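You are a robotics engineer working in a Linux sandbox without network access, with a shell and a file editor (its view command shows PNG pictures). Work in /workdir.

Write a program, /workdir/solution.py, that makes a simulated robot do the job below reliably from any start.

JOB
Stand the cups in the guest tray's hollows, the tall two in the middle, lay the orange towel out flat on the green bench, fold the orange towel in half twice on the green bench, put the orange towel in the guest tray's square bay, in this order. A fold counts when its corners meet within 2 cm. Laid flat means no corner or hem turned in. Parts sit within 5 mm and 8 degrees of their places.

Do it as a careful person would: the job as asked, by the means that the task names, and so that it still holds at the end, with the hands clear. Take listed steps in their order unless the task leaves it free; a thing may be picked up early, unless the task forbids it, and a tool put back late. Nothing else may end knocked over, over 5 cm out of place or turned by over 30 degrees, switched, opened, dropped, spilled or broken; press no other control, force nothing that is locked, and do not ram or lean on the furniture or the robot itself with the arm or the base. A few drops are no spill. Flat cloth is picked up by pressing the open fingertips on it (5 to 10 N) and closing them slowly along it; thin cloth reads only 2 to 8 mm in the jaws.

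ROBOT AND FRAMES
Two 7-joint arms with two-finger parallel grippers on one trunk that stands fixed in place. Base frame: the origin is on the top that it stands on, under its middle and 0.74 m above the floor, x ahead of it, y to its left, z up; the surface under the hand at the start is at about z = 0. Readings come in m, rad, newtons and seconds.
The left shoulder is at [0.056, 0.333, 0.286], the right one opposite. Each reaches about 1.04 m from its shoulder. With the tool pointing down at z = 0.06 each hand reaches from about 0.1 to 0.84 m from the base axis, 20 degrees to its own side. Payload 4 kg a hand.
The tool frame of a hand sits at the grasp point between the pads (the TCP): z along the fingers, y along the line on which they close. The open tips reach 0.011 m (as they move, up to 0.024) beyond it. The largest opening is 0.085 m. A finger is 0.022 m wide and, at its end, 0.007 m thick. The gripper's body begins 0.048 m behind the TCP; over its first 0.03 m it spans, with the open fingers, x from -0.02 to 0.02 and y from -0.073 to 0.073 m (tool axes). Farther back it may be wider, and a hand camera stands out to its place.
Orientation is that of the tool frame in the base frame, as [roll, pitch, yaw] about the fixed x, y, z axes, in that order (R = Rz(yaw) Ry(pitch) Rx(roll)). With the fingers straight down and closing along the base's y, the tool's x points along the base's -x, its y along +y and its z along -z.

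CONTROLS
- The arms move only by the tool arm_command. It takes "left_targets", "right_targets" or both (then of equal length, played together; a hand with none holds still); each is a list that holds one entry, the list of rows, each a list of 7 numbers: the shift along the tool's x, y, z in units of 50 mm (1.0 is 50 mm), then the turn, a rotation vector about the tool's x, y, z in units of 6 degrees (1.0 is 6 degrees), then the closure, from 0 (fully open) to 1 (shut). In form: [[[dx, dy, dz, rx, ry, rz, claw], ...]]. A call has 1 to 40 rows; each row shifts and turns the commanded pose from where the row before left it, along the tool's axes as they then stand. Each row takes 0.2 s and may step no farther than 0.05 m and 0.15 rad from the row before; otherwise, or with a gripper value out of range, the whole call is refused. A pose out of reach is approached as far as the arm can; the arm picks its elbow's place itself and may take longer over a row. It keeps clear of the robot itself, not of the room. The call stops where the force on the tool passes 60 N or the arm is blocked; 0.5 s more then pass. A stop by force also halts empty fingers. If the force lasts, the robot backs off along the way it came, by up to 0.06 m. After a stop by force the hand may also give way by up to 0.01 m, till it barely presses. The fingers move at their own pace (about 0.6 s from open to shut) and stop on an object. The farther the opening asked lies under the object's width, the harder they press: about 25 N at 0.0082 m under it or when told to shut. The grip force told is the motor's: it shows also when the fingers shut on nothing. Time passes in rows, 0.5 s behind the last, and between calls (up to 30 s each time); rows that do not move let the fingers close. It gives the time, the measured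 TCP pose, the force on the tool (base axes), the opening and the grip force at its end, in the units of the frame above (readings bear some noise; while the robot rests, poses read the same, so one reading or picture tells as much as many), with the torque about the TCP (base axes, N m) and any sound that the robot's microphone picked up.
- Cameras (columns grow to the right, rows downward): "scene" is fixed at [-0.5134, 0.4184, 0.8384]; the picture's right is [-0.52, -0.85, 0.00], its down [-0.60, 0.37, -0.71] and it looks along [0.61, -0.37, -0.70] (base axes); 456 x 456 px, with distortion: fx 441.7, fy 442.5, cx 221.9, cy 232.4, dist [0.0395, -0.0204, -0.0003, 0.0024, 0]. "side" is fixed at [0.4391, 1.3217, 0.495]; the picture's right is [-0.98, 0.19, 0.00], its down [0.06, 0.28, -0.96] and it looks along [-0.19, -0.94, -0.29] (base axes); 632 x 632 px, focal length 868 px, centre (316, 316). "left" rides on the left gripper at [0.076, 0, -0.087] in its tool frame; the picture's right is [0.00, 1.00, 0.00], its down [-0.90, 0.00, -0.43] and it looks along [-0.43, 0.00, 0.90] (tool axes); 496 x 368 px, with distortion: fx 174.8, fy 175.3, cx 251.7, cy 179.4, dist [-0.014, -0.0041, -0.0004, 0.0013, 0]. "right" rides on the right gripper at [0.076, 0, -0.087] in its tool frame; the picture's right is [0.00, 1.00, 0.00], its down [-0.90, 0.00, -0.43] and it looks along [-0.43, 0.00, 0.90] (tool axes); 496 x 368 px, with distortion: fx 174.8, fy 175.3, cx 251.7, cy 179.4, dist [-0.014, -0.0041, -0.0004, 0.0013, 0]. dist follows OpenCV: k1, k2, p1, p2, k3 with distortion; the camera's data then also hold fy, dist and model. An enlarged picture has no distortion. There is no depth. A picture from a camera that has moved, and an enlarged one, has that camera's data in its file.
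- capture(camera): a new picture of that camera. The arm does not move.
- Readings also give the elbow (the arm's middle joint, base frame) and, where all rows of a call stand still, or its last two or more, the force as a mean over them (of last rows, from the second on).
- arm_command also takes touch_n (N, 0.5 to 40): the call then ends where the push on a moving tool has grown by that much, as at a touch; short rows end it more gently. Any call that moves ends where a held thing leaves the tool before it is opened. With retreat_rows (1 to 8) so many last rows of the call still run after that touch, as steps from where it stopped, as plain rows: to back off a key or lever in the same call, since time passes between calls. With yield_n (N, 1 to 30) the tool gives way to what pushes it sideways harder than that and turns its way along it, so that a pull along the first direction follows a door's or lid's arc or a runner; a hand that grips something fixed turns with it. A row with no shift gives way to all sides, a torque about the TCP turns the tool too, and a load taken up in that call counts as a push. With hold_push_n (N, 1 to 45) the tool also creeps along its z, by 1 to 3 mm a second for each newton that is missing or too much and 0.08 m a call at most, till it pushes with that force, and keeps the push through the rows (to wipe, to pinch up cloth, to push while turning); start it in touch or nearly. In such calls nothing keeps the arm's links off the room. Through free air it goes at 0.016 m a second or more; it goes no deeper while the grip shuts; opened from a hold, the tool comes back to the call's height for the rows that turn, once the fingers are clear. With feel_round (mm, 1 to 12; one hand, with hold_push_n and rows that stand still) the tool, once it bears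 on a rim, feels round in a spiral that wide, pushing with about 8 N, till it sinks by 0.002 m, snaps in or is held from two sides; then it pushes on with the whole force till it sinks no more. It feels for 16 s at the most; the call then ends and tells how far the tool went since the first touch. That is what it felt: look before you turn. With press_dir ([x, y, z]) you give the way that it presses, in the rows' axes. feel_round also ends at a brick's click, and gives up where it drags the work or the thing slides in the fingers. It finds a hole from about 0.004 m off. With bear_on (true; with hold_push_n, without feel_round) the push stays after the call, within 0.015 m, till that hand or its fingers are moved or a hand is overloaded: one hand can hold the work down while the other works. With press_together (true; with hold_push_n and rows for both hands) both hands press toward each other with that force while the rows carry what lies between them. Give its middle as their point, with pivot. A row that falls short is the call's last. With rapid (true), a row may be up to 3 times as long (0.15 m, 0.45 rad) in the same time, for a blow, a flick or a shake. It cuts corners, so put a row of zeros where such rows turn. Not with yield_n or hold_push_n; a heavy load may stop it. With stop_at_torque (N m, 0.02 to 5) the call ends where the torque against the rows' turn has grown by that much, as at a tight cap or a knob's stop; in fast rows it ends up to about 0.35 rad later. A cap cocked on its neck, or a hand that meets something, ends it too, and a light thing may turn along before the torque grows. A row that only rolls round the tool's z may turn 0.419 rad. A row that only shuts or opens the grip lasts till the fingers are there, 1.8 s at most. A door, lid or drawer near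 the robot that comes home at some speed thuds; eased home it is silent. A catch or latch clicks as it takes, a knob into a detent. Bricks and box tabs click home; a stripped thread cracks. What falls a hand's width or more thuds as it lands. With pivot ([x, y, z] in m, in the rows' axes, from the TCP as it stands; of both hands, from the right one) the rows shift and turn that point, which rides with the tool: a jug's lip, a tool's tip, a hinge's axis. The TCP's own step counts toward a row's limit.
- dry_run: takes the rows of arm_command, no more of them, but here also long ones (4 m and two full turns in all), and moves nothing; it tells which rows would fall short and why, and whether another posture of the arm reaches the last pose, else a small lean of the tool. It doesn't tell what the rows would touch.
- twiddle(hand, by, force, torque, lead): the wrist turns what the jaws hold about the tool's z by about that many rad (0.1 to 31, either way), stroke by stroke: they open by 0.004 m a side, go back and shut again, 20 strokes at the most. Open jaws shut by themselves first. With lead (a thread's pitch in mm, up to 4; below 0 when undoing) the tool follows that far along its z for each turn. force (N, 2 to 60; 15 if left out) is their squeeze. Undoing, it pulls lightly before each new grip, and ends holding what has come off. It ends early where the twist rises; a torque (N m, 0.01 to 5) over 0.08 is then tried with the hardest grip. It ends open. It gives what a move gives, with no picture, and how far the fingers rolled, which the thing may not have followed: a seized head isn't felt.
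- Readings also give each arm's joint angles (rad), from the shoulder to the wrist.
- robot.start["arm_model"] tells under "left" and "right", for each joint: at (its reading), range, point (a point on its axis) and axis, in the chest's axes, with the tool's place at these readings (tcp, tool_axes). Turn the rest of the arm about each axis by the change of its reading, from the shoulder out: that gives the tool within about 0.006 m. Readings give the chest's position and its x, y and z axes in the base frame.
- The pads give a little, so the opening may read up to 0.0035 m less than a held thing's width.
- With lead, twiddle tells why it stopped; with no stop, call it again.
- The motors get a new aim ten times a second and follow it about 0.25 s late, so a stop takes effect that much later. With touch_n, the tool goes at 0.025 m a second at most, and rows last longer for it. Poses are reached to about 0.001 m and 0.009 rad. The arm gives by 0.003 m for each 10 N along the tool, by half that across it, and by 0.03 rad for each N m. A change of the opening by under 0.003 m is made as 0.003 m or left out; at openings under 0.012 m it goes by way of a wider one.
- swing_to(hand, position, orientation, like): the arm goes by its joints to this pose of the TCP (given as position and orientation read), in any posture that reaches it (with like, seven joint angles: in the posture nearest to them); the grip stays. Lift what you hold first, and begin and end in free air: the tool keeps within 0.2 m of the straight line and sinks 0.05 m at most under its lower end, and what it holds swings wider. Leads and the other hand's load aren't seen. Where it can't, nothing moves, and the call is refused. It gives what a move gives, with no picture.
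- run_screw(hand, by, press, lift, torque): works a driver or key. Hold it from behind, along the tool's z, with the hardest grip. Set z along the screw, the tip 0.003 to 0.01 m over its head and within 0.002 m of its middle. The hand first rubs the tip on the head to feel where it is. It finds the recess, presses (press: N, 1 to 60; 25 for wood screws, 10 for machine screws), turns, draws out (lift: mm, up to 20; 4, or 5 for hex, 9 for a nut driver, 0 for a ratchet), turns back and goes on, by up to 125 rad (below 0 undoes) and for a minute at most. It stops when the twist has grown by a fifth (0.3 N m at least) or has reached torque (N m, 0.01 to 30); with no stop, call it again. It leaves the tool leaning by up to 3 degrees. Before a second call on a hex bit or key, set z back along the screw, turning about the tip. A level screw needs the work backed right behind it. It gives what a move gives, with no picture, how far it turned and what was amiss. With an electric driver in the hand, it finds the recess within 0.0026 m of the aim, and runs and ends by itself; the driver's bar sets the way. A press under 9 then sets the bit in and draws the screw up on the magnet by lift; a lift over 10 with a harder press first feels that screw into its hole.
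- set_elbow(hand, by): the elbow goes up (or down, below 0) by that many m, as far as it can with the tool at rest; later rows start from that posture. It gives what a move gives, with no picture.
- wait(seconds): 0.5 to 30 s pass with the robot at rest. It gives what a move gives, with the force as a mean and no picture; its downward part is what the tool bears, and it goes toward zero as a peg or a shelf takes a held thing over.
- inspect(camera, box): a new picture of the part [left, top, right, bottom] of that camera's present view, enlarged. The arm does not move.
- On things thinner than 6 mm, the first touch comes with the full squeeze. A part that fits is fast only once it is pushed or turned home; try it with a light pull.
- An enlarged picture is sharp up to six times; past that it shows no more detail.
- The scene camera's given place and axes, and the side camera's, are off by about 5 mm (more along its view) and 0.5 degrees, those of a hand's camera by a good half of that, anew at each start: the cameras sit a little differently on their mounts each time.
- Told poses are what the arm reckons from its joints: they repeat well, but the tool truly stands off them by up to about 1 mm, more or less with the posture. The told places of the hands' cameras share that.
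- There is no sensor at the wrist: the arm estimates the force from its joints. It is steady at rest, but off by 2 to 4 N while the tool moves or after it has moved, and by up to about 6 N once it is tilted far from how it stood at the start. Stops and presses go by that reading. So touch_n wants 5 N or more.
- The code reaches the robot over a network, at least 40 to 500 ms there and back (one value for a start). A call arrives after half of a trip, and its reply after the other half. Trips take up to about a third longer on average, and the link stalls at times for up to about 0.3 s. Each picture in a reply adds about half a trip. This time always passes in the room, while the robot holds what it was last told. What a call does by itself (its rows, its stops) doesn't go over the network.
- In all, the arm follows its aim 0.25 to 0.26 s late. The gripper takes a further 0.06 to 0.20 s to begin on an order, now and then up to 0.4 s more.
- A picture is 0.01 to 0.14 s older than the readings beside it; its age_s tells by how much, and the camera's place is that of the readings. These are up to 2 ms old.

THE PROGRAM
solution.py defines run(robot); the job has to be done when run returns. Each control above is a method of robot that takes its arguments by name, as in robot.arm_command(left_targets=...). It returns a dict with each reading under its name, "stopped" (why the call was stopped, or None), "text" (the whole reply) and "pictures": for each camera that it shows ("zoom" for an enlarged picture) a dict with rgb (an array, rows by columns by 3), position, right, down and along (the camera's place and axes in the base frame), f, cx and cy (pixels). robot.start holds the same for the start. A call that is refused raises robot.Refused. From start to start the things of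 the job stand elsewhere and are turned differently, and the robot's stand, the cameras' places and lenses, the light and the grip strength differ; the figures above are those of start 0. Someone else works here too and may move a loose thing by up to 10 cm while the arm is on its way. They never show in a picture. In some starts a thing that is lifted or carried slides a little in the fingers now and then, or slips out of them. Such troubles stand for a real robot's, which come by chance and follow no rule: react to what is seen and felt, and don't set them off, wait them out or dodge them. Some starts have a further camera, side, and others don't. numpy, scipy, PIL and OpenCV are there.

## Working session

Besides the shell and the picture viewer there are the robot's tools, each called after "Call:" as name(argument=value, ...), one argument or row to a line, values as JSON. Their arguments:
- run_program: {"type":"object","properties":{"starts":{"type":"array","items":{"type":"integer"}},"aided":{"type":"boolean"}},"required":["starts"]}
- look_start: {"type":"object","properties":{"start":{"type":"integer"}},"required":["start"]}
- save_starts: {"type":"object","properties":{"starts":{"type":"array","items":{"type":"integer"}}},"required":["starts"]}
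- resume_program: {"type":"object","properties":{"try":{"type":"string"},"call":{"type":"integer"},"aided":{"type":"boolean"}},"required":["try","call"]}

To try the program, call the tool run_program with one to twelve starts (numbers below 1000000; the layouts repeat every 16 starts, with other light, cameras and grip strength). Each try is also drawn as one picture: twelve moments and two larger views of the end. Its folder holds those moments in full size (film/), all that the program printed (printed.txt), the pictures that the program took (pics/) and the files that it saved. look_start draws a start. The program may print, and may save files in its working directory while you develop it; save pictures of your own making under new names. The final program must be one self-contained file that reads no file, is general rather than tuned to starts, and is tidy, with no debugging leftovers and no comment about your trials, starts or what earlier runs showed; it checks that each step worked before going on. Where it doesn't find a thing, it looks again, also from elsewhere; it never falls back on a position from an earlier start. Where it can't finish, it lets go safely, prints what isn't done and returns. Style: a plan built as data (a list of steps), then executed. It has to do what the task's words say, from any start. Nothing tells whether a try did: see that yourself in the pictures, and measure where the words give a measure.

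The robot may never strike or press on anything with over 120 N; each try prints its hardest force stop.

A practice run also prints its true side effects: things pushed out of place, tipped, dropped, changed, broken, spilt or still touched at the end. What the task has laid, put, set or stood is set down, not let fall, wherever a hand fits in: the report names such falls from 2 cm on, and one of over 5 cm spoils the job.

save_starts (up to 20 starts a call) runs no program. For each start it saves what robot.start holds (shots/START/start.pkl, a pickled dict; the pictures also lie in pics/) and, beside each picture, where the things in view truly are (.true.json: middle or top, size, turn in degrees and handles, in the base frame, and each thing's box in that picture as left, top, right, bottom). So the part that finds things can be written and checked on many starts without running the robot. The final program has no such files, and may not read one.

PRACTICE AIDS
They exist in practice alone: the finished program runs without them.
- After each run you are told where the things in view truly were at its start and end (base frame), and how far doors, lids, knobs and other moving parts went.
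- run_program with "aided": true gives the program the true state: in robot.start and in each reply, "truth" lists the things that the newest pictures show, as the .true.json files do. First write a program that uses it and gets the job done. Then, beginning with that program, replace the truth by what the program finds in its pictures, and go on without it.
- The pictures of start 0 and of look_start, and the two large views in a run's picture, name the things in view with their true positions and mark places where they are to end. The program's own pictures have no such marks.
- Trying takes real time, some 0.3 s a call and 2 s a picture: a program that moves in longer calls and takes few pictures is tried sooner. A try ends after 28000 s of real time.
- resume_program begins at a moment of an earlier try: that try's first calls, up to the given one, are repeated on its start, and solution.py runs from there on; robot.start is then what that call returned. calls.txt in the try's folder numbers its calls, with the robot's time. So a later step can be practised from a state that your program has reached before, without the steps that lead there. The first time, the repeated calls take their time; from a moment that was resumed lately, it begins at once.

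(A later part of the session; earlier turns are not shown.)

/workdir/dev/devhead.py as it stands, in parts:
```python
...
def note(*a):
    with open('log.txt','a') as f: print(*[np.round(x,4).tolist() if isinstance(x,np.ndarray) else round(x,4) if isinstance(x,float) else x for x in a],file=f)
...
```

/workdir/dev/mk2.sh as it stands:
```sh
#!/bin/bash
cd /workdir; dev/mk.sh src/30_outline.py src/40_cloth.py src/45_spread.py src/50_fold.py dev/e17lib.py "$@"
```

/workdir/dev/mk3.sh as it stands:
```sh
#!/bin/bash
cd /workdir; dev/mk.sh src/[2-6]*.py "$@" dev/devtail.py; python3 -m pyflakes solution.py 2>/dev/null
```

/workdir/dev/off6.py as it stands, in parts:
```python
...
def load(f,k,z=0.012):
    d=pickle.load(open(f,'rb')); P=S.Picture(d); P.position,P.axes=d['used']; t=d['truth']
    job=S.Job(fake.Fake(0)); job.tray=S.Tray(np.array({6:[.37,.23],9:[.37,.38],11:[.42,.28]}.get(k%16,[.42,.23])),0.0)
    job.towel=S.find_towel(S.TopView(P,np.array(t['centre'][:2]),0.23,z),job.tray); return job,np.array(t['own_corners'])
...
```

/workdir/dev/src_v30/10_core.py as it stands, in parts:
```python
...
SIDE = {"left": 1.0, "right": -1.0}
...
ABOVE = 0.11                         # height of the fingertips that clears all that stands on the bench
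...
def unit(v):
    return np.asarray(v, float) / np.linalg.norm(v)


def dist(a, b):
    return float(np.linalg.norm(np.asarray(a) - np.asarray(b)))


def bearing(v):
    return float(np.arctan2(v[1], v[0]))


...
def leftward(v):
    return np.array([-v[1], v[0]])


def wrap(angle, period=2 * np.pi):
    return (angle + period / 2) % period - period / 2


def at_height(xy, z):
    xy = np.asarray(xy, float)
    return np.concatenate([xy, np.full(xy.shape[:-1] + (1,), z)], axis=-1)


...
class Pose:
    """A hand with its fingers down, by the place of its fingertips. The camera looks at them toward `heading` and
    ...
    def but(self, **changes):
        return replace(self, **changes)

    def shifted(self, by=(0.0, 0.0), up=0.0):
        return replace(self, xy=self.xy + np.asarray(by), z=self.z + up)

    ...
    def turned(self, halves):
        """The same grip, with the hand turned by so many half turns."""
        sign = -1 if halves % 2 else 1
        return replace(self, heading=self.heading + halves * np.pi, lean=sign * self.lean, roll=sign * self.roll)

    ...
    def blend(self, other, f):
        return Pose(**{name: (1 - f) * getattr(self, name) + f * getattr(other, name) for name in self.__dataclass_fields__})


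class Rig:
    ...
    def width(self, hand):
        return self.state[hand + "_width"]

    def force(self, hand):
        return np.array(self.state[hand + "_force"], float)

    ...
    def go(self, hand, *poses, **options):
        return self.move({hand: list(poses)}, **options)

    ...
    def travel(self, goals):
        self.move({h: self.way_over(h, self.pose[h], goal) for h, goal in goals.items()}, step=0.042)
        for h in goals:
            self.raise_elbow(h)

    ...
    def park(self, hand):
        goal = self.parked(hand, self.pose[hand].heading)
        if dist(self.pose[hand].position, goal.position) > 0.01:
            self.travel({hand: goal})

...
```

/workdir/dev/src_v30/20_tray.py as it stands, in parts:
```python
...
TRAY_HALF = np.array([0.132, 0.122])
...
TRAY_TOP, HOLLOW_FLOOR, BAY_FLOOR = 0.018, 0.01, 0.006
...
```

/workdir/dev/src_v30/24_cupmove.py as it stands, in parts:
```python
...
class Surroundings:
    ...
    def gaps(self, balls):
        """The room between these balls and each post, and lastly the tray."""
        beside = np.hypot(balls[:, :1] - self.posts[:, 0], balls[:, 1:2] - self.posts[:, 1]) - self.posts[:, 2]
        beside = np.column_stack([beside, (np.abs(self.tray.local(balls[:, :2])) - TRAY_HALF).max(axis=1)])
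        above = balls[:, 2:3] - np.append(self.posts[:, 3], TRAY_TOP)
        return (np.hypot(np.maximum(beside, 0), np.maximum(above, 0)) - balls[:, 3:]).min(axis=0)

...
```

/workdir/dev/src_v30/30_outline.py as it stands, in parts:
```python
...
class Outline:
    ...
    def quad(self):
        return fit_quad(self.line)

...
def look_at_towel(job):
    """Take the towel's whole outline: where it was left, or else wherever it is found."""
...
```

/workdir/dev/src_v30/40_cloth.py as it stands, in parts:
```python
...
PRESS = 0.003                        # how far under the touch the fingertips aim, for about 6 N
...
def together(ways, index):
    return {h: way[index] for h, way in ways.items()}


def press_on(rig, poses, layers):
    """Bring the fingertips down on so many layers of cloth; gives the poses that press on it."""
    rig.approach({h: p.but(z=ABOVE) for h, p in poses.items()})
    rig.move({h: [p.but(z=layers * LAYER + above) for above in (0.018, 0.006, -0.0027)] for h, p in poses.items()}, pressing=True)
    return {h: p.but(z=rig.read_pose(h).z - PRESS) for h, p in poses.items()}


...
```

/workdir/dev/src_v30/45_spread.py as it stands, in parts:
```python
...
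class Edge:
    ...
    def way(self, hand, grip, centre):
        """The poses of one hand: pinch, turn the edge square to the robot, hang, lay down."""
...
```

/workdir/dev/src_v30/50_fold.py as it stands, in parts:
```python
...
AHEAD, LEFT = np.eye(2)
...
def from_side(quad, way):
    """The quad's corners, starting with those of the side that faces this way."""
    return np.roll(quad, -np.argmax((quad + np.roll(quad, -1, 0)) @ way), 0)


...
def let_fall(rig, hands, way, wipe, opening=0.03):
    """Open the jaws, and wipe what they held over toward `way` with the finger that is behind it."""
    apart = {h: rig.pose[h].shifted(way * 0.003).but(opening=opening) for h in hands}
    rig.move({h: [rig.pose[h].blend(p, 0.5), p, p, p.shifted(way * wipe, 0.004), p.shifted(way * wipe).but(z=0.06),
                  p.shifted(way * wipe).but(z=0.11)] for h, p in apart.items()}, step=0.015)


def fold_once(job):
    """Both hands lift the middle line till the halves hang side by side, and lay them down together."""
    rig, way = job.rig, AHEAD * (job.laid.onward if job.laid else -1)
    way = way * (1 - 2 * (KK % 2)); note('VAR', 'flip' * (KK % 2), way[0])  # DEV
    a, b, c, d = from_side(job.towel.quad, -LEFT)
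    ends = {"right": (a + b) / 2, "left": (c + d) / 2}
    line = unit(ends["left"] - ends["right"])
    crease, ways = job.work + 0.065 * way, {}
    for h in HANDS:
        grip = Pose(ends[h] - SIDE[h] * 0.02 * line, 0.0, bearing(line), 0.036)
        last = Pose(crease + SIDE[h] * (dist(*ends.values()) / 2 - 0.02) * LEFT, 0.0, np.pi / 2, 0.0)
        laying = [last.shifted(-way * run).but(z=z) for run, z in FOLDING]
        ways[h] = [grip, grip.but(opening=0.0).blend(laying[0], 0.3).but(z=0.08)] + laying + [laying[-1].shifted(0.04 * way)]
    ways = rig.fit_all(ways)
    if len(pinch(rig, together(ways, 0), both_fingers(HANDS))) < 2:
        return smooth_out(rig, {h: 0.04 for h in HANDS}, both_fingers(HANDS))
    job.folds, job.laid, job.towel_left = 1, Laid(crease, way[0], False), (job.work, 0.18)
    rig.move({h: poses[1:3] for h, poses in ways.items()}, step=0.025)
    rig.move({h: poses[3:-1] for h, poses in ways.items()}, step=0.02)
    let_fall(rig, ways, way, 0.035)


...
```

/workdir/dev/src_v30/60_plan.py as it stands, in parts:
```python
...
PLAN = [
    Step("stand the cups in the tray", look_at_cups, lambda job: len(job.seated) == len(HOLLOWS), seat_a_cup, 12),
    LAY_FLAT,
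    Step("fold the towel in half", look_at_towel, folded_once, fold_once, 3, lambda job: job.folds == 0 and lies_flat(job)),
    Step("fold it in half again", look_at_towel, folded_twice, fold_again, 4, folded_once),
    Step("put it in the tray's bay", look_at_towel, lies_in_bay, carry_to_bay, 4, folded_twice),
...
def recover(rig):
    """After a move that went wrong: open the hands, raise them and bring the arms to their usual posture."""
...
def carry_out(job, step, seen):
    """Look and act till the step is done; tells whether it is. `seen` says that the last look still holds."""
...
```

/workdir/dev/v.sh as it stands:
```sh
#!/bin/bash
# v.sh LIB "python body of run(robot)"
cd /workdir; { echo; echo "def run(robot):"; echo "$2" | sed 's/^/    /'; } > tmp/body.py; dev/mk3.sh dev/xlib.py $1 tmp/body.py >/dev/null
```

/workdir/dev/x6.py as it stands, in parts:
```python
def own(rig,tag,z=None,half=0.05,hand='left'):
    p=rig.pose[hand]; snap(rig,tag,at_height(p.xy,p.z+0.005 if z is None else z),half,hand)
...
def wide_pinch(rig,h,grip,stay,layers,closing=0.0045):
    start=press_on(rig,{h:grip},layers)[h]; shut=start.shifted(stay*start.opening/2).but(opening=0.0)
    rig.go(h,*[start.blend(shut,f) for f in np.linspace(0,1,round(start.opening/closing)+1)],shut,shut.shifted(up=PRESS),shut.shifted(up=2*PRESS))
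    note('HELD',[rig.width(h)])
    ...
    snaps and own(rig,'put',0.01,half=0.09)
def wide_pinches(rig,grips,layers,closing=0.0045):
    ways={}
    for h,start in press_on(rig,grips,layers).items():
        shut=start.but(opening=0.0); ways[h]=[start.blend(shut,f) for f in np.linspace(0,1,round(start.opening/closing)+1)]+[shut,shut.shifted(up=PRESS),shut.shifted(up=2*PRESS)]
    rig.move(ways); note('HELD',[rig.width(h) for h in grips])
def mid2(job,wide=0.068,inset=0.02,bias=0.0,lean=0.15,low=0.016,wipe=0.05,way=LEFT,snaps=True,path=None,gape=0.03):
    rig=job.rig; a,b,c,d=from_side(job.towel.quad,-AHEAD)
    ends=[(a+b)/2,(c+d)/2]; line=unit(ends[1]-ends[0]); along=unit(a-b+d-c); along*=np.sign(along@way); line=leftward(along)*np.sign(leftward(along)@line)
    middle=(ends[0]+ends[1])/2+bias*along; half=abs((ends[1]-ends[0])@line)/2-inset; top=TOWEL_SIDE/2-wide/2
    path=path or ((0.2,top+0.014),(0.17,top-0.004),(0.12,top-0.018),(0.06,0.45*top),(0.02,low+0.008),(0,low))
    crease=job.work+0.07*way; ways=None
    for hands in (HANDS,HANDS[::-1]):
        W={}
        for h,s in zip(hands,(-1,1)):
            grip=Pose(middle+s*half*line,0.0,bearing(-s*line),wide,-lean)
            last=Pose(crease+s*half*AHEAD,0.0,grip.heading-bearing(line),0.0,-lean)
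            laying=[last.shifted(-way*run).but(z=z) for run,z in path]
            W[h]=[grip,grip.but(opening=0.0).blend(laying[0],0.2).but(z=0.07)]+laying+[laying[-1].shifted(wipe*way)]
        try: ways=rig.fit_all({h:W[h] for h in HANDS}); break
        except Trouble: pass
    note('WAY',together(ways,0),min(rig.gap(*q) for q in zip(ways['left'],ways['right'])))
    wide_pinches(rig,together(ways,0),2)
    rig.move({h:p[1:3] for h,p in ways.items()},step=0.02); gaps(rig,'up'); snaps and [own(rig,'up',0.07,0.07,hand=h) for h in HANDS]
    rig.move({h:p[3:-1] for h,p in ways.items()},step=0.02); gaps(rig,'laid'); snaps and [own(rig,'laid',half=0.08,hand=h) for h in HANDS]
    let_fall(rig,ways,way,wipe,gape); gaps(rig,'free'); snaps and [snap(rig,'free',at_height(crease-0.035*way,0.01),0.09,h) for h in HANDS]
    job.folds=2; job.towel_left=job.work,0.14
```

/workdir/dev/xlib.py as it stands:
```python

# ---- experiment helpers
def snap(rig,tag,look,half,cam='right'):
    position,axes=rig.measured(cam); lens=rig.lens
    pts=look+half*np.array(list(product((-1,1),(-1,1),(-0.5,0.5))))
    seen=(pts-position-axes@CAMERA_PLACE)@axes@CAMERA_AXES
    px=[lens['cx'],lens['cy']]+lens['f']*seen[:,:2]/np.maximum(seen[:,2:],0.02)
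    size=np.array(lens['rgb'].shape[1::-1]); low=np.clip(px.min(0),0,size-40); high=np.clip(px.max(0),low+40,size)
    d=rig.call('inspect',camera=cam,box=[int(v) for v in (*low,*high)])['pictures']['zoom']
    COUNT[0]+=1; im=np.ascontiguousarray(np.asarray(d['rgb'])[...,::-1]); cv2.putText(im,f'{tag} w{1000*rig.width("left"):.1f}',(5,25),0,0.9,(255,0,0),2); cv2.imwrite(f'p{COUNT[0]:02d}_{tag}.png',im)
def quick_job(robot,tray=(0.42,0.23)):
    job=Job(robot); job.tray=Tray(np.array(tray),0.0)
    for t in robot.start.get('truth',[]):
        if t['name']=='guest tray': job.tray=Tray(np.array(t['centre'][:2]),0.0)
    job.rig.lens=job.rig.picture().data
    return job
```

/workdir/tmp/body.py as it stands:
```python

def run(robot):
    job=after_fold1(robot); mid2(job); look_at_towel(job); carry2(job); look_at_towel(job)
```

```bash
cd /workdir && python3 dev/rs.py 4 480 036; grep -v "^  t" runs/036_start1/log.txt | grep -v "^WAY\|^TOWEL" | cut -c1-250
```

```text
036_start1 1=11(z16) H4.1/3.7 up=27(z143) laid=33(z43) free=34(z31) 2=34(z31) [-26,22,0 -4,19,2 -14,9,6] H10.4 pinched=23(z104) laid=41(z53) bay=53(z45) [-36,11,0 1,12,0 -48,10,19] BAY [0, 2] [-5, 4] 1
GAPS 1 along [61, -211, -216, 58] across [-371, -370, -378, -382] 0.5 0.016 z [2, 7, 1, 1]
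SIZE [279, 138, 274, 141] [5, 1, 2, 4]
HELD [0.0041, 0.0037]
GAPS up along [-205, -225, -203, -206] across [-361, -362, -375, -381] 0.08 0.143 z [8, 11, 1, 8]
GAPS laid along [-103, -117, -129, -107] across [-356, -363, -377, -375] 0.23 0.043 z [1, 7, 1, 3]
GAPS free along [-103, -117, -129, -107] across [-356, -365, -378, -375] 0.27 0.031 z [1, 7, 1, 3]
GAPS 2 along [-103, -117, -129, -107] across [-356, -365, -378, -375] 0.27 0.031 z [1, 7, 1, 3]
SIZE [139, 153, 151, 140] [2, 18, 4, 2]
HELD [0.0104]
GAPS pinched along [-73, -88, -78, -77] across [-361, -369, -375, -376] 0.1 0.104 z [29, 44, 25, 35]
GAPS laid along [203, 179, 202, 209] across [-384, -404, -396, -393] 0.15 0.053 z [7, 32, 7, 7]
GAPS bay along [212, 164, 176, 213] across [-380, -390, -391, -392] 0.22 0.045 z [7, 26, 7, 7]
SIZE [132, 150, 113, 140] [6, 8, 1, 5]
BAY [0, 2] [-5, 4] 1
```

View /workdir/tmp/m.png

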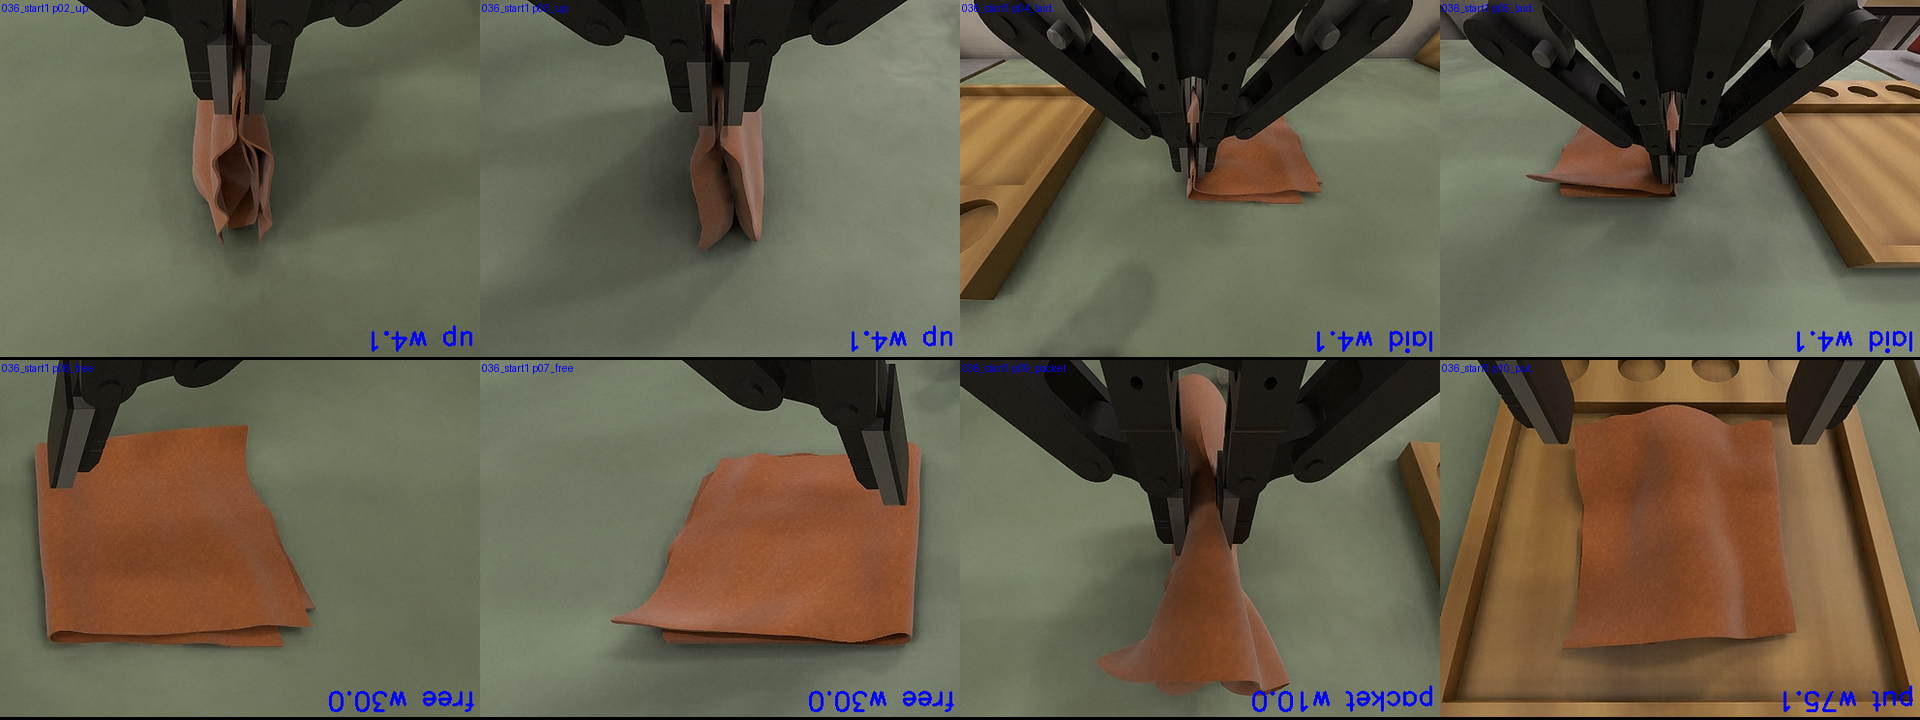

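```bash
cd /workdir && python3 - <<'EOF'
import re,ast,glob,numpy as np
for d in sorted(glob.glob('runs/02[25]_*')+glob.glob('runs/030_*')):
    L=open(d+'/log.txt').read().split('\n')
    idx=[i for i,l in enumerate(L) if l.startswith('GAPS bay')]
    if not idx: continue
    j=max(i for i in range(idx[0]) if L[i].startswith('GAPS 2')); out=[]; order=None
    for l in L[j:idx[0]+1]:
        m=re.match(r'GAPS (\S+) along (\[.*?\]) across (\[.*?\]) (\S+) (\S+) z (\[.*?\])',l)
        if m:
            C=np.array([ast.literal_eval(m[2]),ast.literal_eval(m[3]),ast.literal_eval(m[6])]).T
            if order is None: order=np.argsort(C[:,2])
            C=C[order]; out.append(f"{m[1]}(z{float(m[5])*1e3:.0f}) "+' '.join(','.join(str(v) for v in (c-C[0])*[1,-1,1]) for c in C[1:]))
        if l.startswith('HELD'): out.append(l)
    print(d[5:],*out,sep=' | ')
EOF
```

```text
022_start1 | 2(z26) 2,-13,12 5,-2,13 7,-10,24 | HELD [0.003] | pinched(z54) 2,-13,12 4,-3,14 7,-15,15 | laid(z52) 3,-13,13 13,2,11 16,-9,13 | opened(z30) 3,-12,13 12,2,11 15,-7,13 | bay(z30) 3,-12,13 12,2,11 15,-7,13
022_start10 | 2(z24) -1,-2,2 -10,4,4 -7,6,6 | HELD [0.0067] | pinched(z51) -1,-2,2 -9,5,5 -5,7,8 | laid(z46) 2,-1,1 -7,5,5 4,10,9 | opened(z29) 3,-1,1 -7,4,5 3,10,8 | bay(z29) 3,-1,1 -7,4,5 3,10,8
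022_start11 | 2(z22) 4,-23,3 5,-4,3 7,3,8 | HELD [0.0032] | pinched(z45) 6,-22,3 5,-3,3 12,-1,15 | laid(z44) 5,-26,4 3,-4,4 10,-5,14 | opened(z28) 5,-26,4 3,-4,4 10,-4,13 | bay(z28) 5,-26,4 3,-4,4 10,-4,13
022_start3 | 2(z21) -5,-8,2 -8,-3,4 -13,-6,10 | HELD [0.0076] | pinched(z50) -6,-7,2 -8,-3,4 -11,-5,10 | laid(z45) -2,-8,3 -1,-4,6 -3,-7,11 | opened(z31) -3,-8,3 -2,-4,5 -4,-7,10 | bay(z31) -3,-8,3 -2,-4,5 -4,-7,10
022_start4 | 2(z21) -11,-1,2 -7,2,3 -6,-13,14 | HELD [0.0043] | pinched(z44) -11,1,1 -7,3,3 -6,-11,13 | laid(z42) -8,2,3 3,5,4 1,-9,13 | opened(z34) -7,2,4 3,5,5 3,-9,13 | bay(z34) -7,2,4 3,5,5 3,-9,13
022_start6 | 2(z18) 6,-7,11 -1,-4,12 8,-11,12 | HELD [0.0036] | pinched(z46) 4,-8,12 -2,-4,12 12,-15,14 | laid(z43) 12,-7,10 2,-3,11 22,-12,14 | opened(z35) 11,-7,10 1,-3,11 22,-11,14 | bay(z35) 11,-7,10 1,-3,11 22,-11,14
025_start17 | 2(z42) 9,8,0 -12,-15,8 36,0,18 | HELD [0.0104] | pinched(z45) 9,7,0 -15,-15,8 33,-4,19 | laid(z42) 19,9,-2 -2,-9,7 48,-7,20 | bay(z41) 19,9,-2 -3,-9,7 50,-7,22
025_start18 | 2(z20) -3,6,4 -2,1,6 8,-2,19 | HELD [0.0101] | pinched(z39) -3,6,4 -2,1,7 14,3,17 | laid(z35) -2,5,4 12,-2,6 40,8,16 | bay(z27) -2,5,4 13,-2,6 41,8,16
025_start22 | 2(z18) -1,7,1 4,11,6 6,9,15 | HELD [0.0092] | pinched(z44) -1,7,1 5,11,6 8,10,15 | laid(z40) -2,4,1 2,8,7 24,16,19 | bay(z27) -2,4,1 1,8,6 23,16,19
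025_start24 | 2(z24) -7,0,2 -1,-2,4 -6,-9,10 | HELD [0.0108] | pinched(z40) -7,0,2 -1,-2,5 -4,-8,10 | laid(z38) -6,0,1 4,0,5 1,-5,9 | bay(z25) -6,-1,1 3,-1,5 0,-6,9
025_start25 | 2(z19) -5,8,0 -6,2,3 -14,-17,10 | HELD [0.0087] | pinched(z42) -6,9,0 -7,2,2 -15,-16,9 | laid(z40) 4,9,0 9,5,3 -9,-16,15 | bay(z27) 4,9,0 8,6,3 -10,-15,15
025_start27 | 2(z23) -19,-26,1 19,-24,5 -3,6,22 | HELD [0.0086] | pinched(z42) -17,-28,1 20,-23,5 -2,7,23 | laid(z39) -19,-30,4 21,-18,2 14,6,23 | bay(z30) -19,-30,4 21,-18,2 14,7,23
030_start0 | 2(z29) 5,-2,1 7,0,11 22,2,13 | HELD [0.0055] | pinched(z72) 5,-2,1 11,3,15 25,4,11 | laid(z50) 3,-2,1 15,1,13 29,-1,9 | bay(z30) 3,-1,1 15,2,13 29,0,8
030_start10 | 2(z19) -3,1,6 -3,-3,11 -2,-4,13 | HELD [0.0032] | pinched(z62) -4,1,6 -2,-3,13 12,4,12 | laid(z40) -2,1,6 1,-3,13 17,4,11 | bay(z28) -2,1,6 0,-3,13 16,4,11
030_start11 | 2(z33) 5,-10,2 1,-13,7 37,3,32 | HELD [0.0032] | pinched(z60) 6,-10,2 3,-12,6 39,7,30 | laid(z39) 6,-11,2 4,-12,5 38,1,28 | bay(z36) 5,-11,2 4,-13,4 38,0,29
030_start2 | 2(z35) -2,6,4 5,1,7 17,-7,9 | HELD [0.0032] | pinched(z69) -2,6,6 16,3,7 33,-1,6 | laid(z48) 0,6,4 20,4,7 37,2,8 | bay(z39) 0,6,4 20,5,6 38,3,9
030_start4 | 2(z21) 2,6,6 -5,0,10 10,5,11 | HELD [0.0043] | pinched(z75) 2,6,7 -4,-1,11 13,3,10 | laid(z54) 6,5,8 1,-2,11 19,2,10 | bay(z31) 6,5,8 1,-2,11 19,2,10
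030_start8 | 2(z24) 4,3,1 15,7,9 -15,-5,9 | HELD [0.0031] | pinched(z70) 3,3,1 29,9,7 -13,-7,9 | laid(z46) 4,2,1 39,14,9 -7,-11,11 | bay(z31) 3,3,2 36,16,8 -8,-11,11
```

```bash
cd /workdir && grep "^  t" runs/034_start1/log.txt | sed 's/| l[^|]*//' | cut -c1-170 | sed -n 3,16p; python3 - <<'EOF'
import pickle,numpy as np
s=pickle.load(open('shots/1/start.pkl','rb'))
for h in ('left','right'):
    m=s['arm_model'][h]
    print(h, m.keys() if isinstance(m,dict) else type(m))
    for j in m['joints']: print({k:np.round(v,3).tolist() for k,v in j.items()})
EOF
grep "^  t" runs/036_start1/log.txt | tail -9 | sed 's/| r[^|]*//' | cut -c1-150
```

```text
  t 145.2 arm | r [0.4385,0.0137,0.1275] F[0.3,0.7,0.2] w0.0688 g0.1 ez0.62 q[0.9,0.7,0.3,1.6,-0.2,1.0,-0.6]  
  t 147.6 arm | r [0.4393,0.0145,0.0205] F[-1.3,0.4,4.3] w0.0659 g1.6 ez0.57 q[0.9,0.8,0.3,1.6,-0.3,0.7,-0.5]  
  t 152.9 arm | r [0.4373,-0.0209,0.0309] F[0.0,-0.7,2.2] w0.0048 g24.0 ez0.58 q[0.9,0.8,0.3,1.7,-0.3,0.7,-0.5]  
  t 155.4 arm | r [0.4384,-0.0896,0.0742] F[1.2,-0.9,-0.2] w0.0041 g23.6 ez0.62 q[0.0,0.6,-0.3,2.0,-0.7,0.4,0.4]  
  t 158.3 arm | r [0.4399,-0.157,0.0283] F[1.6,-0.7,-0.2] w0.0041 g24.0 ez0.47 q[-0.7,1.1,-0.6,2.0,-0.8,0.5,1.0]  
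  t 160.2 arm | r [0.4392,-0.1475,0.0398] F[1.1,0.3,-0.9] w0.0348 g0.1 ez0.48 q[-0.6,1.1,-0.6,2.0,-0.8,0.5,1.0]  
  t 162.7 arm | r [0.4405,-0.1976,0.0505] F[1.0,0.3,0.1] w0.0348 g0.0 ez0.50 q[-0.7,1.0,-0.6,2.0,-0.7,0.7,1.0]  
  t 165.9 arm | r [0.44,-0.2085,0.1429] F[-0.2,0.1,-0.4] w0.0348 g0.0 ez0.67 q[0.3,0.4,0.0,1.9,-0.0,0.8,-0.3]  
  t 169.2 arm | r [0.3798,-0.4801,0.2316] F[-0.1,0.6,1.3] w0.0851 g0.1 ez0.70 q[-0.3,0.2,0.2,1.9,-0.0,1.0,0.5]  
  t 174.4 arm | r [0.3801,-0.48,0.2315] F[-0.1,0.7,1.2] w0.0851 g0.1 ez0.70 q[-0.3,0.2,0.2,1.9,-0.0,1.0,0.5]  
  t 182.1 arm | r [0.3803,-0.4798,0.2315] F[-0.1,0.7,1.3] w0.0851 g0.0 ez0.70 q[-0.3,0.2,0.2,1.9,-0.0,1.0,0.5]  
  t 184.6 arm | r [0.3803,-0.4798,0.2315] F[-0.1,0.7,1.4] w0.0851 g0.0 ez0.70 q[-0.3,0.2,0.2,1.9,-0.0,1.0,0.5]  
  t 189.8 arm | r [0.3803,-0.4798,0.2315] F[-0.1,0.8,1.3] w0.0851 g0.0 ez0.70 q[-0.3,0.2,0.2,1.9,-0.0,1.0,0.5]  
  t 191.6 arm | r [0.3803,-0.4798,0.2315] F[-0.2,0.8,1.3] w0.0851 g0.1 ez0.70 q[-0.3,0.2,0.2,1.9,-0.0,1.0,0.5]  
left dict_keys(['at', 'range', 'point', 'axis', 'slides', 'tcp', 'tool_axes'])
  t 174.5 arm | l [0.4503,-0.0803,0.3414] F[-2.3,-0.6,0.1] w0.0851 g0.0 ez0.62 q[0.7,0.7,-0.3,0.8,0.2,1.7,2.4] 
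  t 182.1 arm | l [0.4308,-0.0518,0.1247] F[-0.5,-1.5,-0.7] w0.0762 g0.1 ez0.60 q[1.1,0.7,0.5,1.5,-0.3,1.0,-0.6] 
  t 184.5 arm | l [0.4312,-0.0522,0.0175] F[-1.3,-1.3,5.8] w0.0784 g5.3 ez0.55 q[1.0,0.9,0.4,1.5,-0.4,0.8,-0.5] 
  t 190.8 arm | l [0.4313,-0.0513,0.0296] F[-2.0,-1.2,1.1] w0.0104 g23.6 ez0.56 q[1.0,0.9,0.4,1.5,-0.4,0.8,-0.5] 
  t 192.7 arm | l [0.4302,-0.0519,0.0935] F[-1.4,-1.6,-1.5] w0.01 g24.1 ez0.59 q[1.1,0.8,0.4,1.5,-0.4,1.0,-0.6] 
  t 195.9 arm | l [0.4515,0.2299,0.0936] F[-2.6,-1.1,-1.4] w0.01 g23.3 ez0.64 q[0.5,0.5,0.4,2.0,-0.3,0.7,0.1] 
  t 197.6 arm | l [0.4538,0.2299,0.0411] F[-0.8,-0.2,7.8] w0.0104 g23.8 ez0.62 q[0.5,0.7,0.3,2.0,-0.4,0.5,0.1] 
  t 202.8 arm | l [0.4528,0.2303,0.1234] F[-1.6,-1.5,-0.6] w0.0751 g0.0 ez0.66 q[0.6,0.5,0.5,1.9,-0.3,0.8,0.0] 
  t 209.6 arm | l [0.4721,0.2305,0.3397] F[-1.9,-0.7,-0.4] w0.0844 g0.0 ez0.69 q[0.2,0.3,-0.1,1.4,0.0,1.4,2.4] Traceback (most recent call last):
  File "<stdin>", line 6, in <module>
KeyError: 'joints'
```

```bash
cd /workdir && cat >> dev/x6.py <<'EOF'
def hand2(job,tail=0.034,wide=0.068,uA=0.138,zA=0.047,rA=60,rB=70,gap=0.012,dz=-0.004,short=0.002,peak=0.128,rend=10,wipe=0.03,zend=0.014,snaps=True):
    rig=job.rig; a,b,c,d=from_side(job.towel.quad,LEFT); inward,outward=leftward(unit(b-a)),leftward(unit(c-d)); hem=(a+b)/2; far=(c+d)/2; rad=np.radians
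    h0=bearing(inward)+np.pi/2; P=lambda u,z,o,r:Pose(hem+u*inward,z,h0,o,roll=rad(r))
    A=[p.turned(-1) for p in (P(tail+wide/2,0,wide,0),P(tail+wide+0.012,0.025,0,15),P(uA,zA,0,rA))]
    B=[p.turned(1) for p in (P(uA-0.12,ABOVE,0.04,0),P(uA-0.07,zA+0.02,0.04,-rB),P(uA-0.05,zA+dz,0.04,-rB),P(uA-gap,zA+dz,0.04,-rB),P(uA-gap,zA+dz,0.0,-rB))]
    bite=tail-gap; end=Pose(far-outward*(bite+short),zend,h0+wrap(bearing(outward)-bearing(inward)),0.0,roll=rad(rend)).turned(1)
    top=P(0.128,peak,0,-25).turned(1); turn=[top.blend(end,f).but(z=z) for f,z in ((0.3,peak-0.022),(0.6,0.066),(0.85,0.03),(1,zend))]
    wide_pinch(rig,'right',A[0],inward,2); rig.go('right',*A[1:],step=0.015); gaps(rig,'offer'); snaps and own(rig,'offer',hand='right')
    rig.travel({'left':B[0]}); rig.go('left',*B[1:3],step=0.03); rig.go('left',B[3],step=0.012); snaps and own(rig,'round')
    rig.go('left',*[B[3].blend(B[4],f) for f in (0.25,0.5,0.75,1,1,1)]); note('HELD',[rig.width('left')])
    ap=A[2].but(opening=0.026); out=ap.shifted(inward*0.055,0.028)
    rig.go('right',ap,ap,ap,out,step=0.012); snaps and own(rig,'taken',half=0.06)
    rig.go('right',out.shifted(inward*0.06).but(z=0.15,roll=0.0)); rig.park('right')
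    rig.go('left',top,step=0.02); gaps(rig,'up'); snaps and own(rig,'up',0.06,0.08)
    rig.go('left',*turn,step=0.02); gaps(rig,'laid'); snaps and own(rig,'laid',half=0.08)
    let_fall(rig,['left'],outward,wipe); gaps(rig,'free'); snaps and snap(rig,'free',at_height(far-0.05*outward,0.01),0.09,'left')
    job.folds=2; job.towel_left=(a+b+3*c+3*d)/8,0.14
EOF
dev/v.sh dev/x6.py "job=after_fold1(robot); hand2(job); look_at_towel(job)"
```

```text
(no output)
```

Call:
resume_program(
  try="030_start1",
  call=39,
  aided=true,
)

```text
start 1: the program ran to its end; ended at 201 s after 27 calls; force stops 0; side effects: none; picture: runs/037_start1/film.png
truly, at the start (base frame, m): low tasting cup middle [0.133, 0.248, 0.014], turned -149.0 degrees; tall aroma cup middle [0.181, -0.034, 0.025], turned 55.0 degrees; tall aroma cup middle [0.242, 0.065, 0.025], turned -85.0 degrees; low tasting cup middle [0.092, 0.129, 0.014], turned 173.0 degrees; orange towel middle [0.336, -0.192, 0.019], its own corners [[0.345, -0.106, 0.002], [0.309, -0.172, 0.001], [0.254, -0.239, 0.002], [0.456, -0.179, 0.016]], 23% lying open; green bench top [0.345, -0.195, 0.0], turned -90.0 degrees; guest tray's square bay top [0.452, 0.23, 0.006], turned -90.0 degrees; guest tray middle [0.42, 0.23, 0.009], turned -90.0 degrees; red tape gun middle [0.254, 0.552, 0.029], turned 5.0 degrees
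truly, at the end (base frame, m): low tasting cup middle [0.133, 0.248, 0.014], turned -149.0 degrees; tall aroma cup middle [0.181, -0.034, 0.025], turned 55.0 degrees; tall aroma cup middle [0.241, 0.067, 0.025], turned -84.0 degrees; low tasting cup middle [0.092, 0.129, 0.014], turned 173.0 degrees; orange towel middle [0.443, -0.153, 0.006], its own corners [[0.375, -0.221, 0.003], [0.374, -0.207, 0.004], [0.378, -0.209, 0.001], [0.424, -0.126, 0.014]], 26% lying open; green bench top [0.345, -0.195, 0.0], turned -90.0 degrees; guest tray's square bay top [0.452, 0.23, 0.006], turned -90.0 degrees; folded teal t-shirt middle [0.33, -0.61, 0.031], turned -89.0 degrees; folded teal t-shirt middle [0.34, -0.606, 0.01], turned -91.0 degrees; teal t-shirt middle [0.629, -0.624, 0.032], its own corners (two of the hem, then the upper outer ends) [[0.611, -0.685, 0.007], [0.605, -0.625, 0.006], [0.609, -0.542, 0.006], [0.662, -0.693, 0.006]], the middle of its top edge [0.649, -0.57, 0.011], 22% lying open; bamboo basket middle [0.62, -0.63, 0.03], turned -90.0 degrees
truly, parts that move: brown carton back bottom flap turns from 90 (shut) to 0 (open) degrees: 0 at the start, 0 to 0 on the way, 0 at the end
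```

```bash
cd /workdir && python3 dev/rs.py 3 520 037; grep -v "^  t" runs/037_start1/log.txt | grep -v "^WAY\|^TOWEL" | cut -c1-250
```

```text
037_start1 1=11(z16) H3.7 offer=16(z65) H3.7 up=53(z141) laid=104(z56) free=107(z30) 2=107(z30) [-12,-3,2 2,-4,3 83,46,13]
GAPS 1 along [61, -211, -216, 58] across [-371, -370, -378, -382] 0.5 0.016 z [2, 7, 1, 1]
SIZE [279, 138, 274, 141] [5, 1, 2, 4]
HELD [0.0037]
GAPS offer along [-53, -202, -208, -56] across [-371, -371, -378, -384] 0.31 0.065 z [9, 7, 1, 1]
HELD [0.0037]
GAPS up along [-26, -201, -207, -37] across [-422, -373, -377, -447] 0.31 0.141 z [121, 7, 1, 75]
GAPS laid along [-163, -207, -209, -112] across [-419, -374, -378, -410] 0.24 0.056 z [40, 7, 1, 22]
GAPS free along [-221, -207, -209, -126] across [-375, -374, -378, -424] 0.26 0.03 z [3, 4, 1, 14]
GAPS 2 along [-221, -207, -209, -126] across [-375, -374, -378, -424] 0.26 0.03 z [3, 4, 1, 14]
SIZE [132, 139, 143, 137] [1, 10, 1, 5]
```

View /workdir/tmp/m.png

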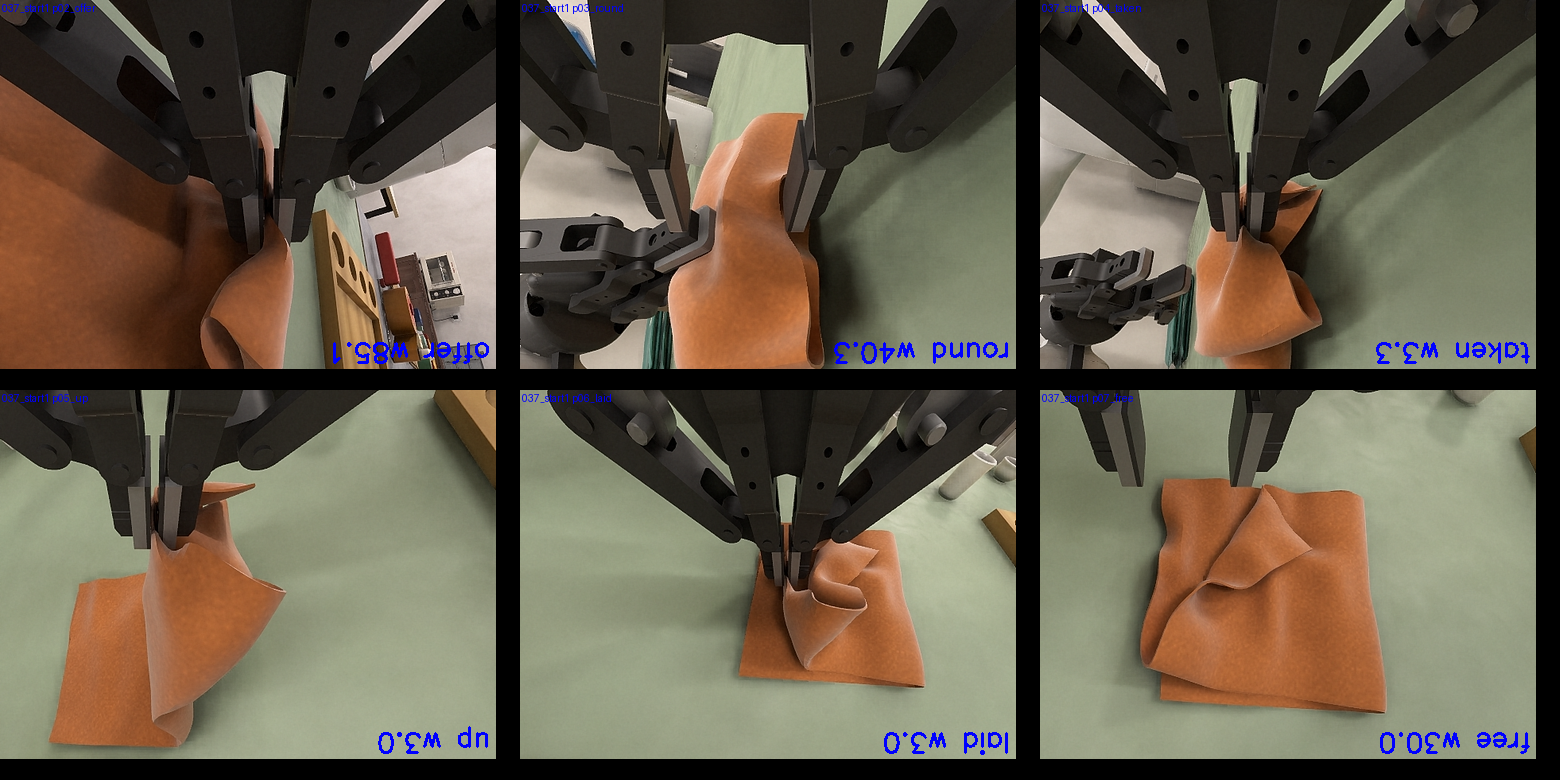

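```bash
cd /workdir && python3 - <<'EOF'
s=open('src/50_fold.py').read()
s=s.replace("""    way = way * (1 - 2 * (KK % 2)); note('VAR', 'flip' * (KK % 2), way[0])  # DEV
""","")
s=s.replace("grip = Pose(ends[h] - SIDE[h] * 0.02 * line, 0.0, bearing(line), 0.036)","grip = Pose(ends[h] - SIDE[h] * 0.02 * line + 0.002 * way, 0.0, bearing(line), 0.036)")
open('src/50_fold.py','w').write(s)
s=open('dev/x6.py').read()
s=s.replace("""def wide_pinches(rig,grips,layers,closing=0.0045):
    ways={}
    for h,start in press_on(rig,grips,layers).items():
""","""def wide_pinches(rig,grips,layers,closing=0.0045,extra=0.0):
    ways={}
    for h,start in press_on(rig,grips,layers).items():
        start=start.shifted(up=-extra)
""")
s=s.replace("path=None,gape=0.03):","path=None,gape=0.03,extra=0.0):").replace("wide_pinches(rig,together(ways,0),2)","wide_pinches(rig,together(ways,0),2,extra=extra)")
s=s.replace("path=path or ((0.2,top+0.014),(0.17,top-0.004),(0.12,top-0.018),(0.06,0.45*top),(0.02,low+0.008),(0,low))",
 "path=[((0.2,top+0.024),(0.17,top-0.004),(0.12,top-0.018),(0.06,0.45*top),(0.02,low+0.008),(0,low)),((0.135,top+0.024),(0.125,top+0.002),(0.1,top-0.014),(0.055,0.6*top),(0.022,0.32*top),(0,low))][path or 0]")
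s+='''
def open_pressed(rig,h,shut,stay,wide,rows=15):
    apart=shut.shifted(-stay*wide/2).but(opening=wide)
    rig.go(h,*[shut.blend(apart,f) for f in np.linspace(0,1,rows)],apart,pressing=True); note('F',rig.force(h)); rig.go(h,*[apart.shifted(up=u) for u in (0.004,0.02,0.1)])
def carry3(job,wide=0.068,over=0.014,aside=0.0,lift=0.05,snaps=True):
    rig,h=job.rig,'left'; a,b,c,d=from_side(job.towel.quad,LEFT); inward=unit(c+d-a-b); size=dist(a+b,c+d)/2
    side=AHEAD*-job.laid.onward*aside
    grip=Pose((a+b)/2+inward*(over+wide/2)+side,0.0,bearing(inward)+np.pi/2,wide); shut=grip.shifted(inward*wide/2).but(opening=0.0)
    end=Pose(job.tray.bay+LEFT*(size/2-over-wide)+side,0.0,grip.heading+wrap(-np.pi/2-bearing(inward)),0.0); rim=end.xy[1]-(job.tray.centre[1]-TRAY_HALF[1])
    path=[shut.shifted(0.02*LEFT).but(z=0.025),end.shifted(-LEFT*(rim+0.04)).but(z=lift),end.shifted(-LEFT*(rim-0.03)).but(z=lift),end.shifted(-LEFT*0.04).but(z=0.036),end.shifted(0.006*LEFT).but(z=0.022),end.but(z=0.017)]
    fits=[(cost+(np.cos(w[0].heading)>0.7),w) for cost,w in rig.fits(h,[grip]+path)]; way=min(fits,key=lambda f:f[0])[1]
    start=press_on(rig,{h:way[0]},4)[h]; sh=start.shifted(inward*wide/2).but(opening=0.0)
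    rig.go(h,*[start.blend(sh,f) for f in np.linspace(0,1,round(wide/0.0045)+1)],sh,sh.shifted(up=PRESS),sh.shifted(up=2*PRESS)); note('HELD',[rig.width(h)]); gaps(rig,'pinched')
    rig.go(h,*way[1:3],step=0.02); gaps(rig,'lifted'); snaps and own(rig,'lifted',half=0.07)
    rig.go(h,*way[3:],step=0.015); gaps(rig,'laid'); snaps and own(rig,'laid',half=0.08)
    open_pressed(rig,h,way[-1].but(z=start.z+BAY_FLOOR),-LEFT,wide+0.006); job.towel_left=job.tray.bay,0.14
    snaps and snap(rig,'put',at_height(job.tray.bay,0.01),0.09,h)
def carry4(job,across=0,wide=0.075,snaps=True):
    rig,h=job.rig,'left'; a,b,c,d=from_side(job.towel.quad,LEFT); side=bearing(a-b+d-c)
    grip=Pose(job.towel.quad.mean(0),0.0,side+across*np.pi/2,wide)
    end=Pose(job.tray.bay,0.02,grip.heading+wrap(job.tray.yaw-side,np.pi/2),0.0)
    fits=[(cost+(np.cos(w[0].heading)>0.7),w) for cost,w in rig.fits(h,[grip,grip.but(z=0.065,opening=0.0),end.but(z=0.065),end])]; way=min(fits,key=lambda f:f[0])[1]
    start=press_on(rig,{h:way[0]},4)[h]; sh=start.but(opening=0.0)
    rig.go(h,*[start.blend(sh,f) for f in np.linspace(0,1,round(wide/0.0045)+1)],sh,sh.shifted(up=PRESS),sh.shifted(up=2*PRESS)); note('HELD',[rig.width(h)]); gaps(rig,'pinched')
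    rig.go(h,way[1],step=0.015); gaps(rig,'lifted'); snaps and own(rig,'lifted',half=0.07)
    rig.go(h,way[2],step=0.03); rig.go(h,way[3],step=0.015); gaps(rig,'laid'); snaps and own(rig,'laid',half=0.08)
    open_pressed(rig,h,way[-1].but(z=start.z+BAY_FLOOR),np.zeros(2),wide+0.006); job.towel_left=job.tray.bay,0.14
    snaps and snap(rig,'put',at_height(job.tray.bay,0.01),0.09,h)
def to_fold1(robot):
    job=quick_job(robot); recover(job.rig)
    if carry_out(job,replace(PLAN[1],tries=6),False) or job.towel.area>0.07:
        fold_once(job); look_at_towel(job)
        if job.folds==1: return job
'''
open('dev/x6.py','w').write(s)
EOF
dev/v.sh dev/x6.py "job=to_fold1(robot)
if not job: return
note('VAR',KK%2,KK//2%2,KK%3)
mid2(job,way=-LEFT,extra=0.002*(KK%2),path=KK//2%2,snaps=False); look_at_towel(job)
[carry3,lambda j:carry3(j,aside=0.025),lambda j:carry4(j,1)][KK%3](job); look_at_towel(job)"
```

```text
(no output)
```

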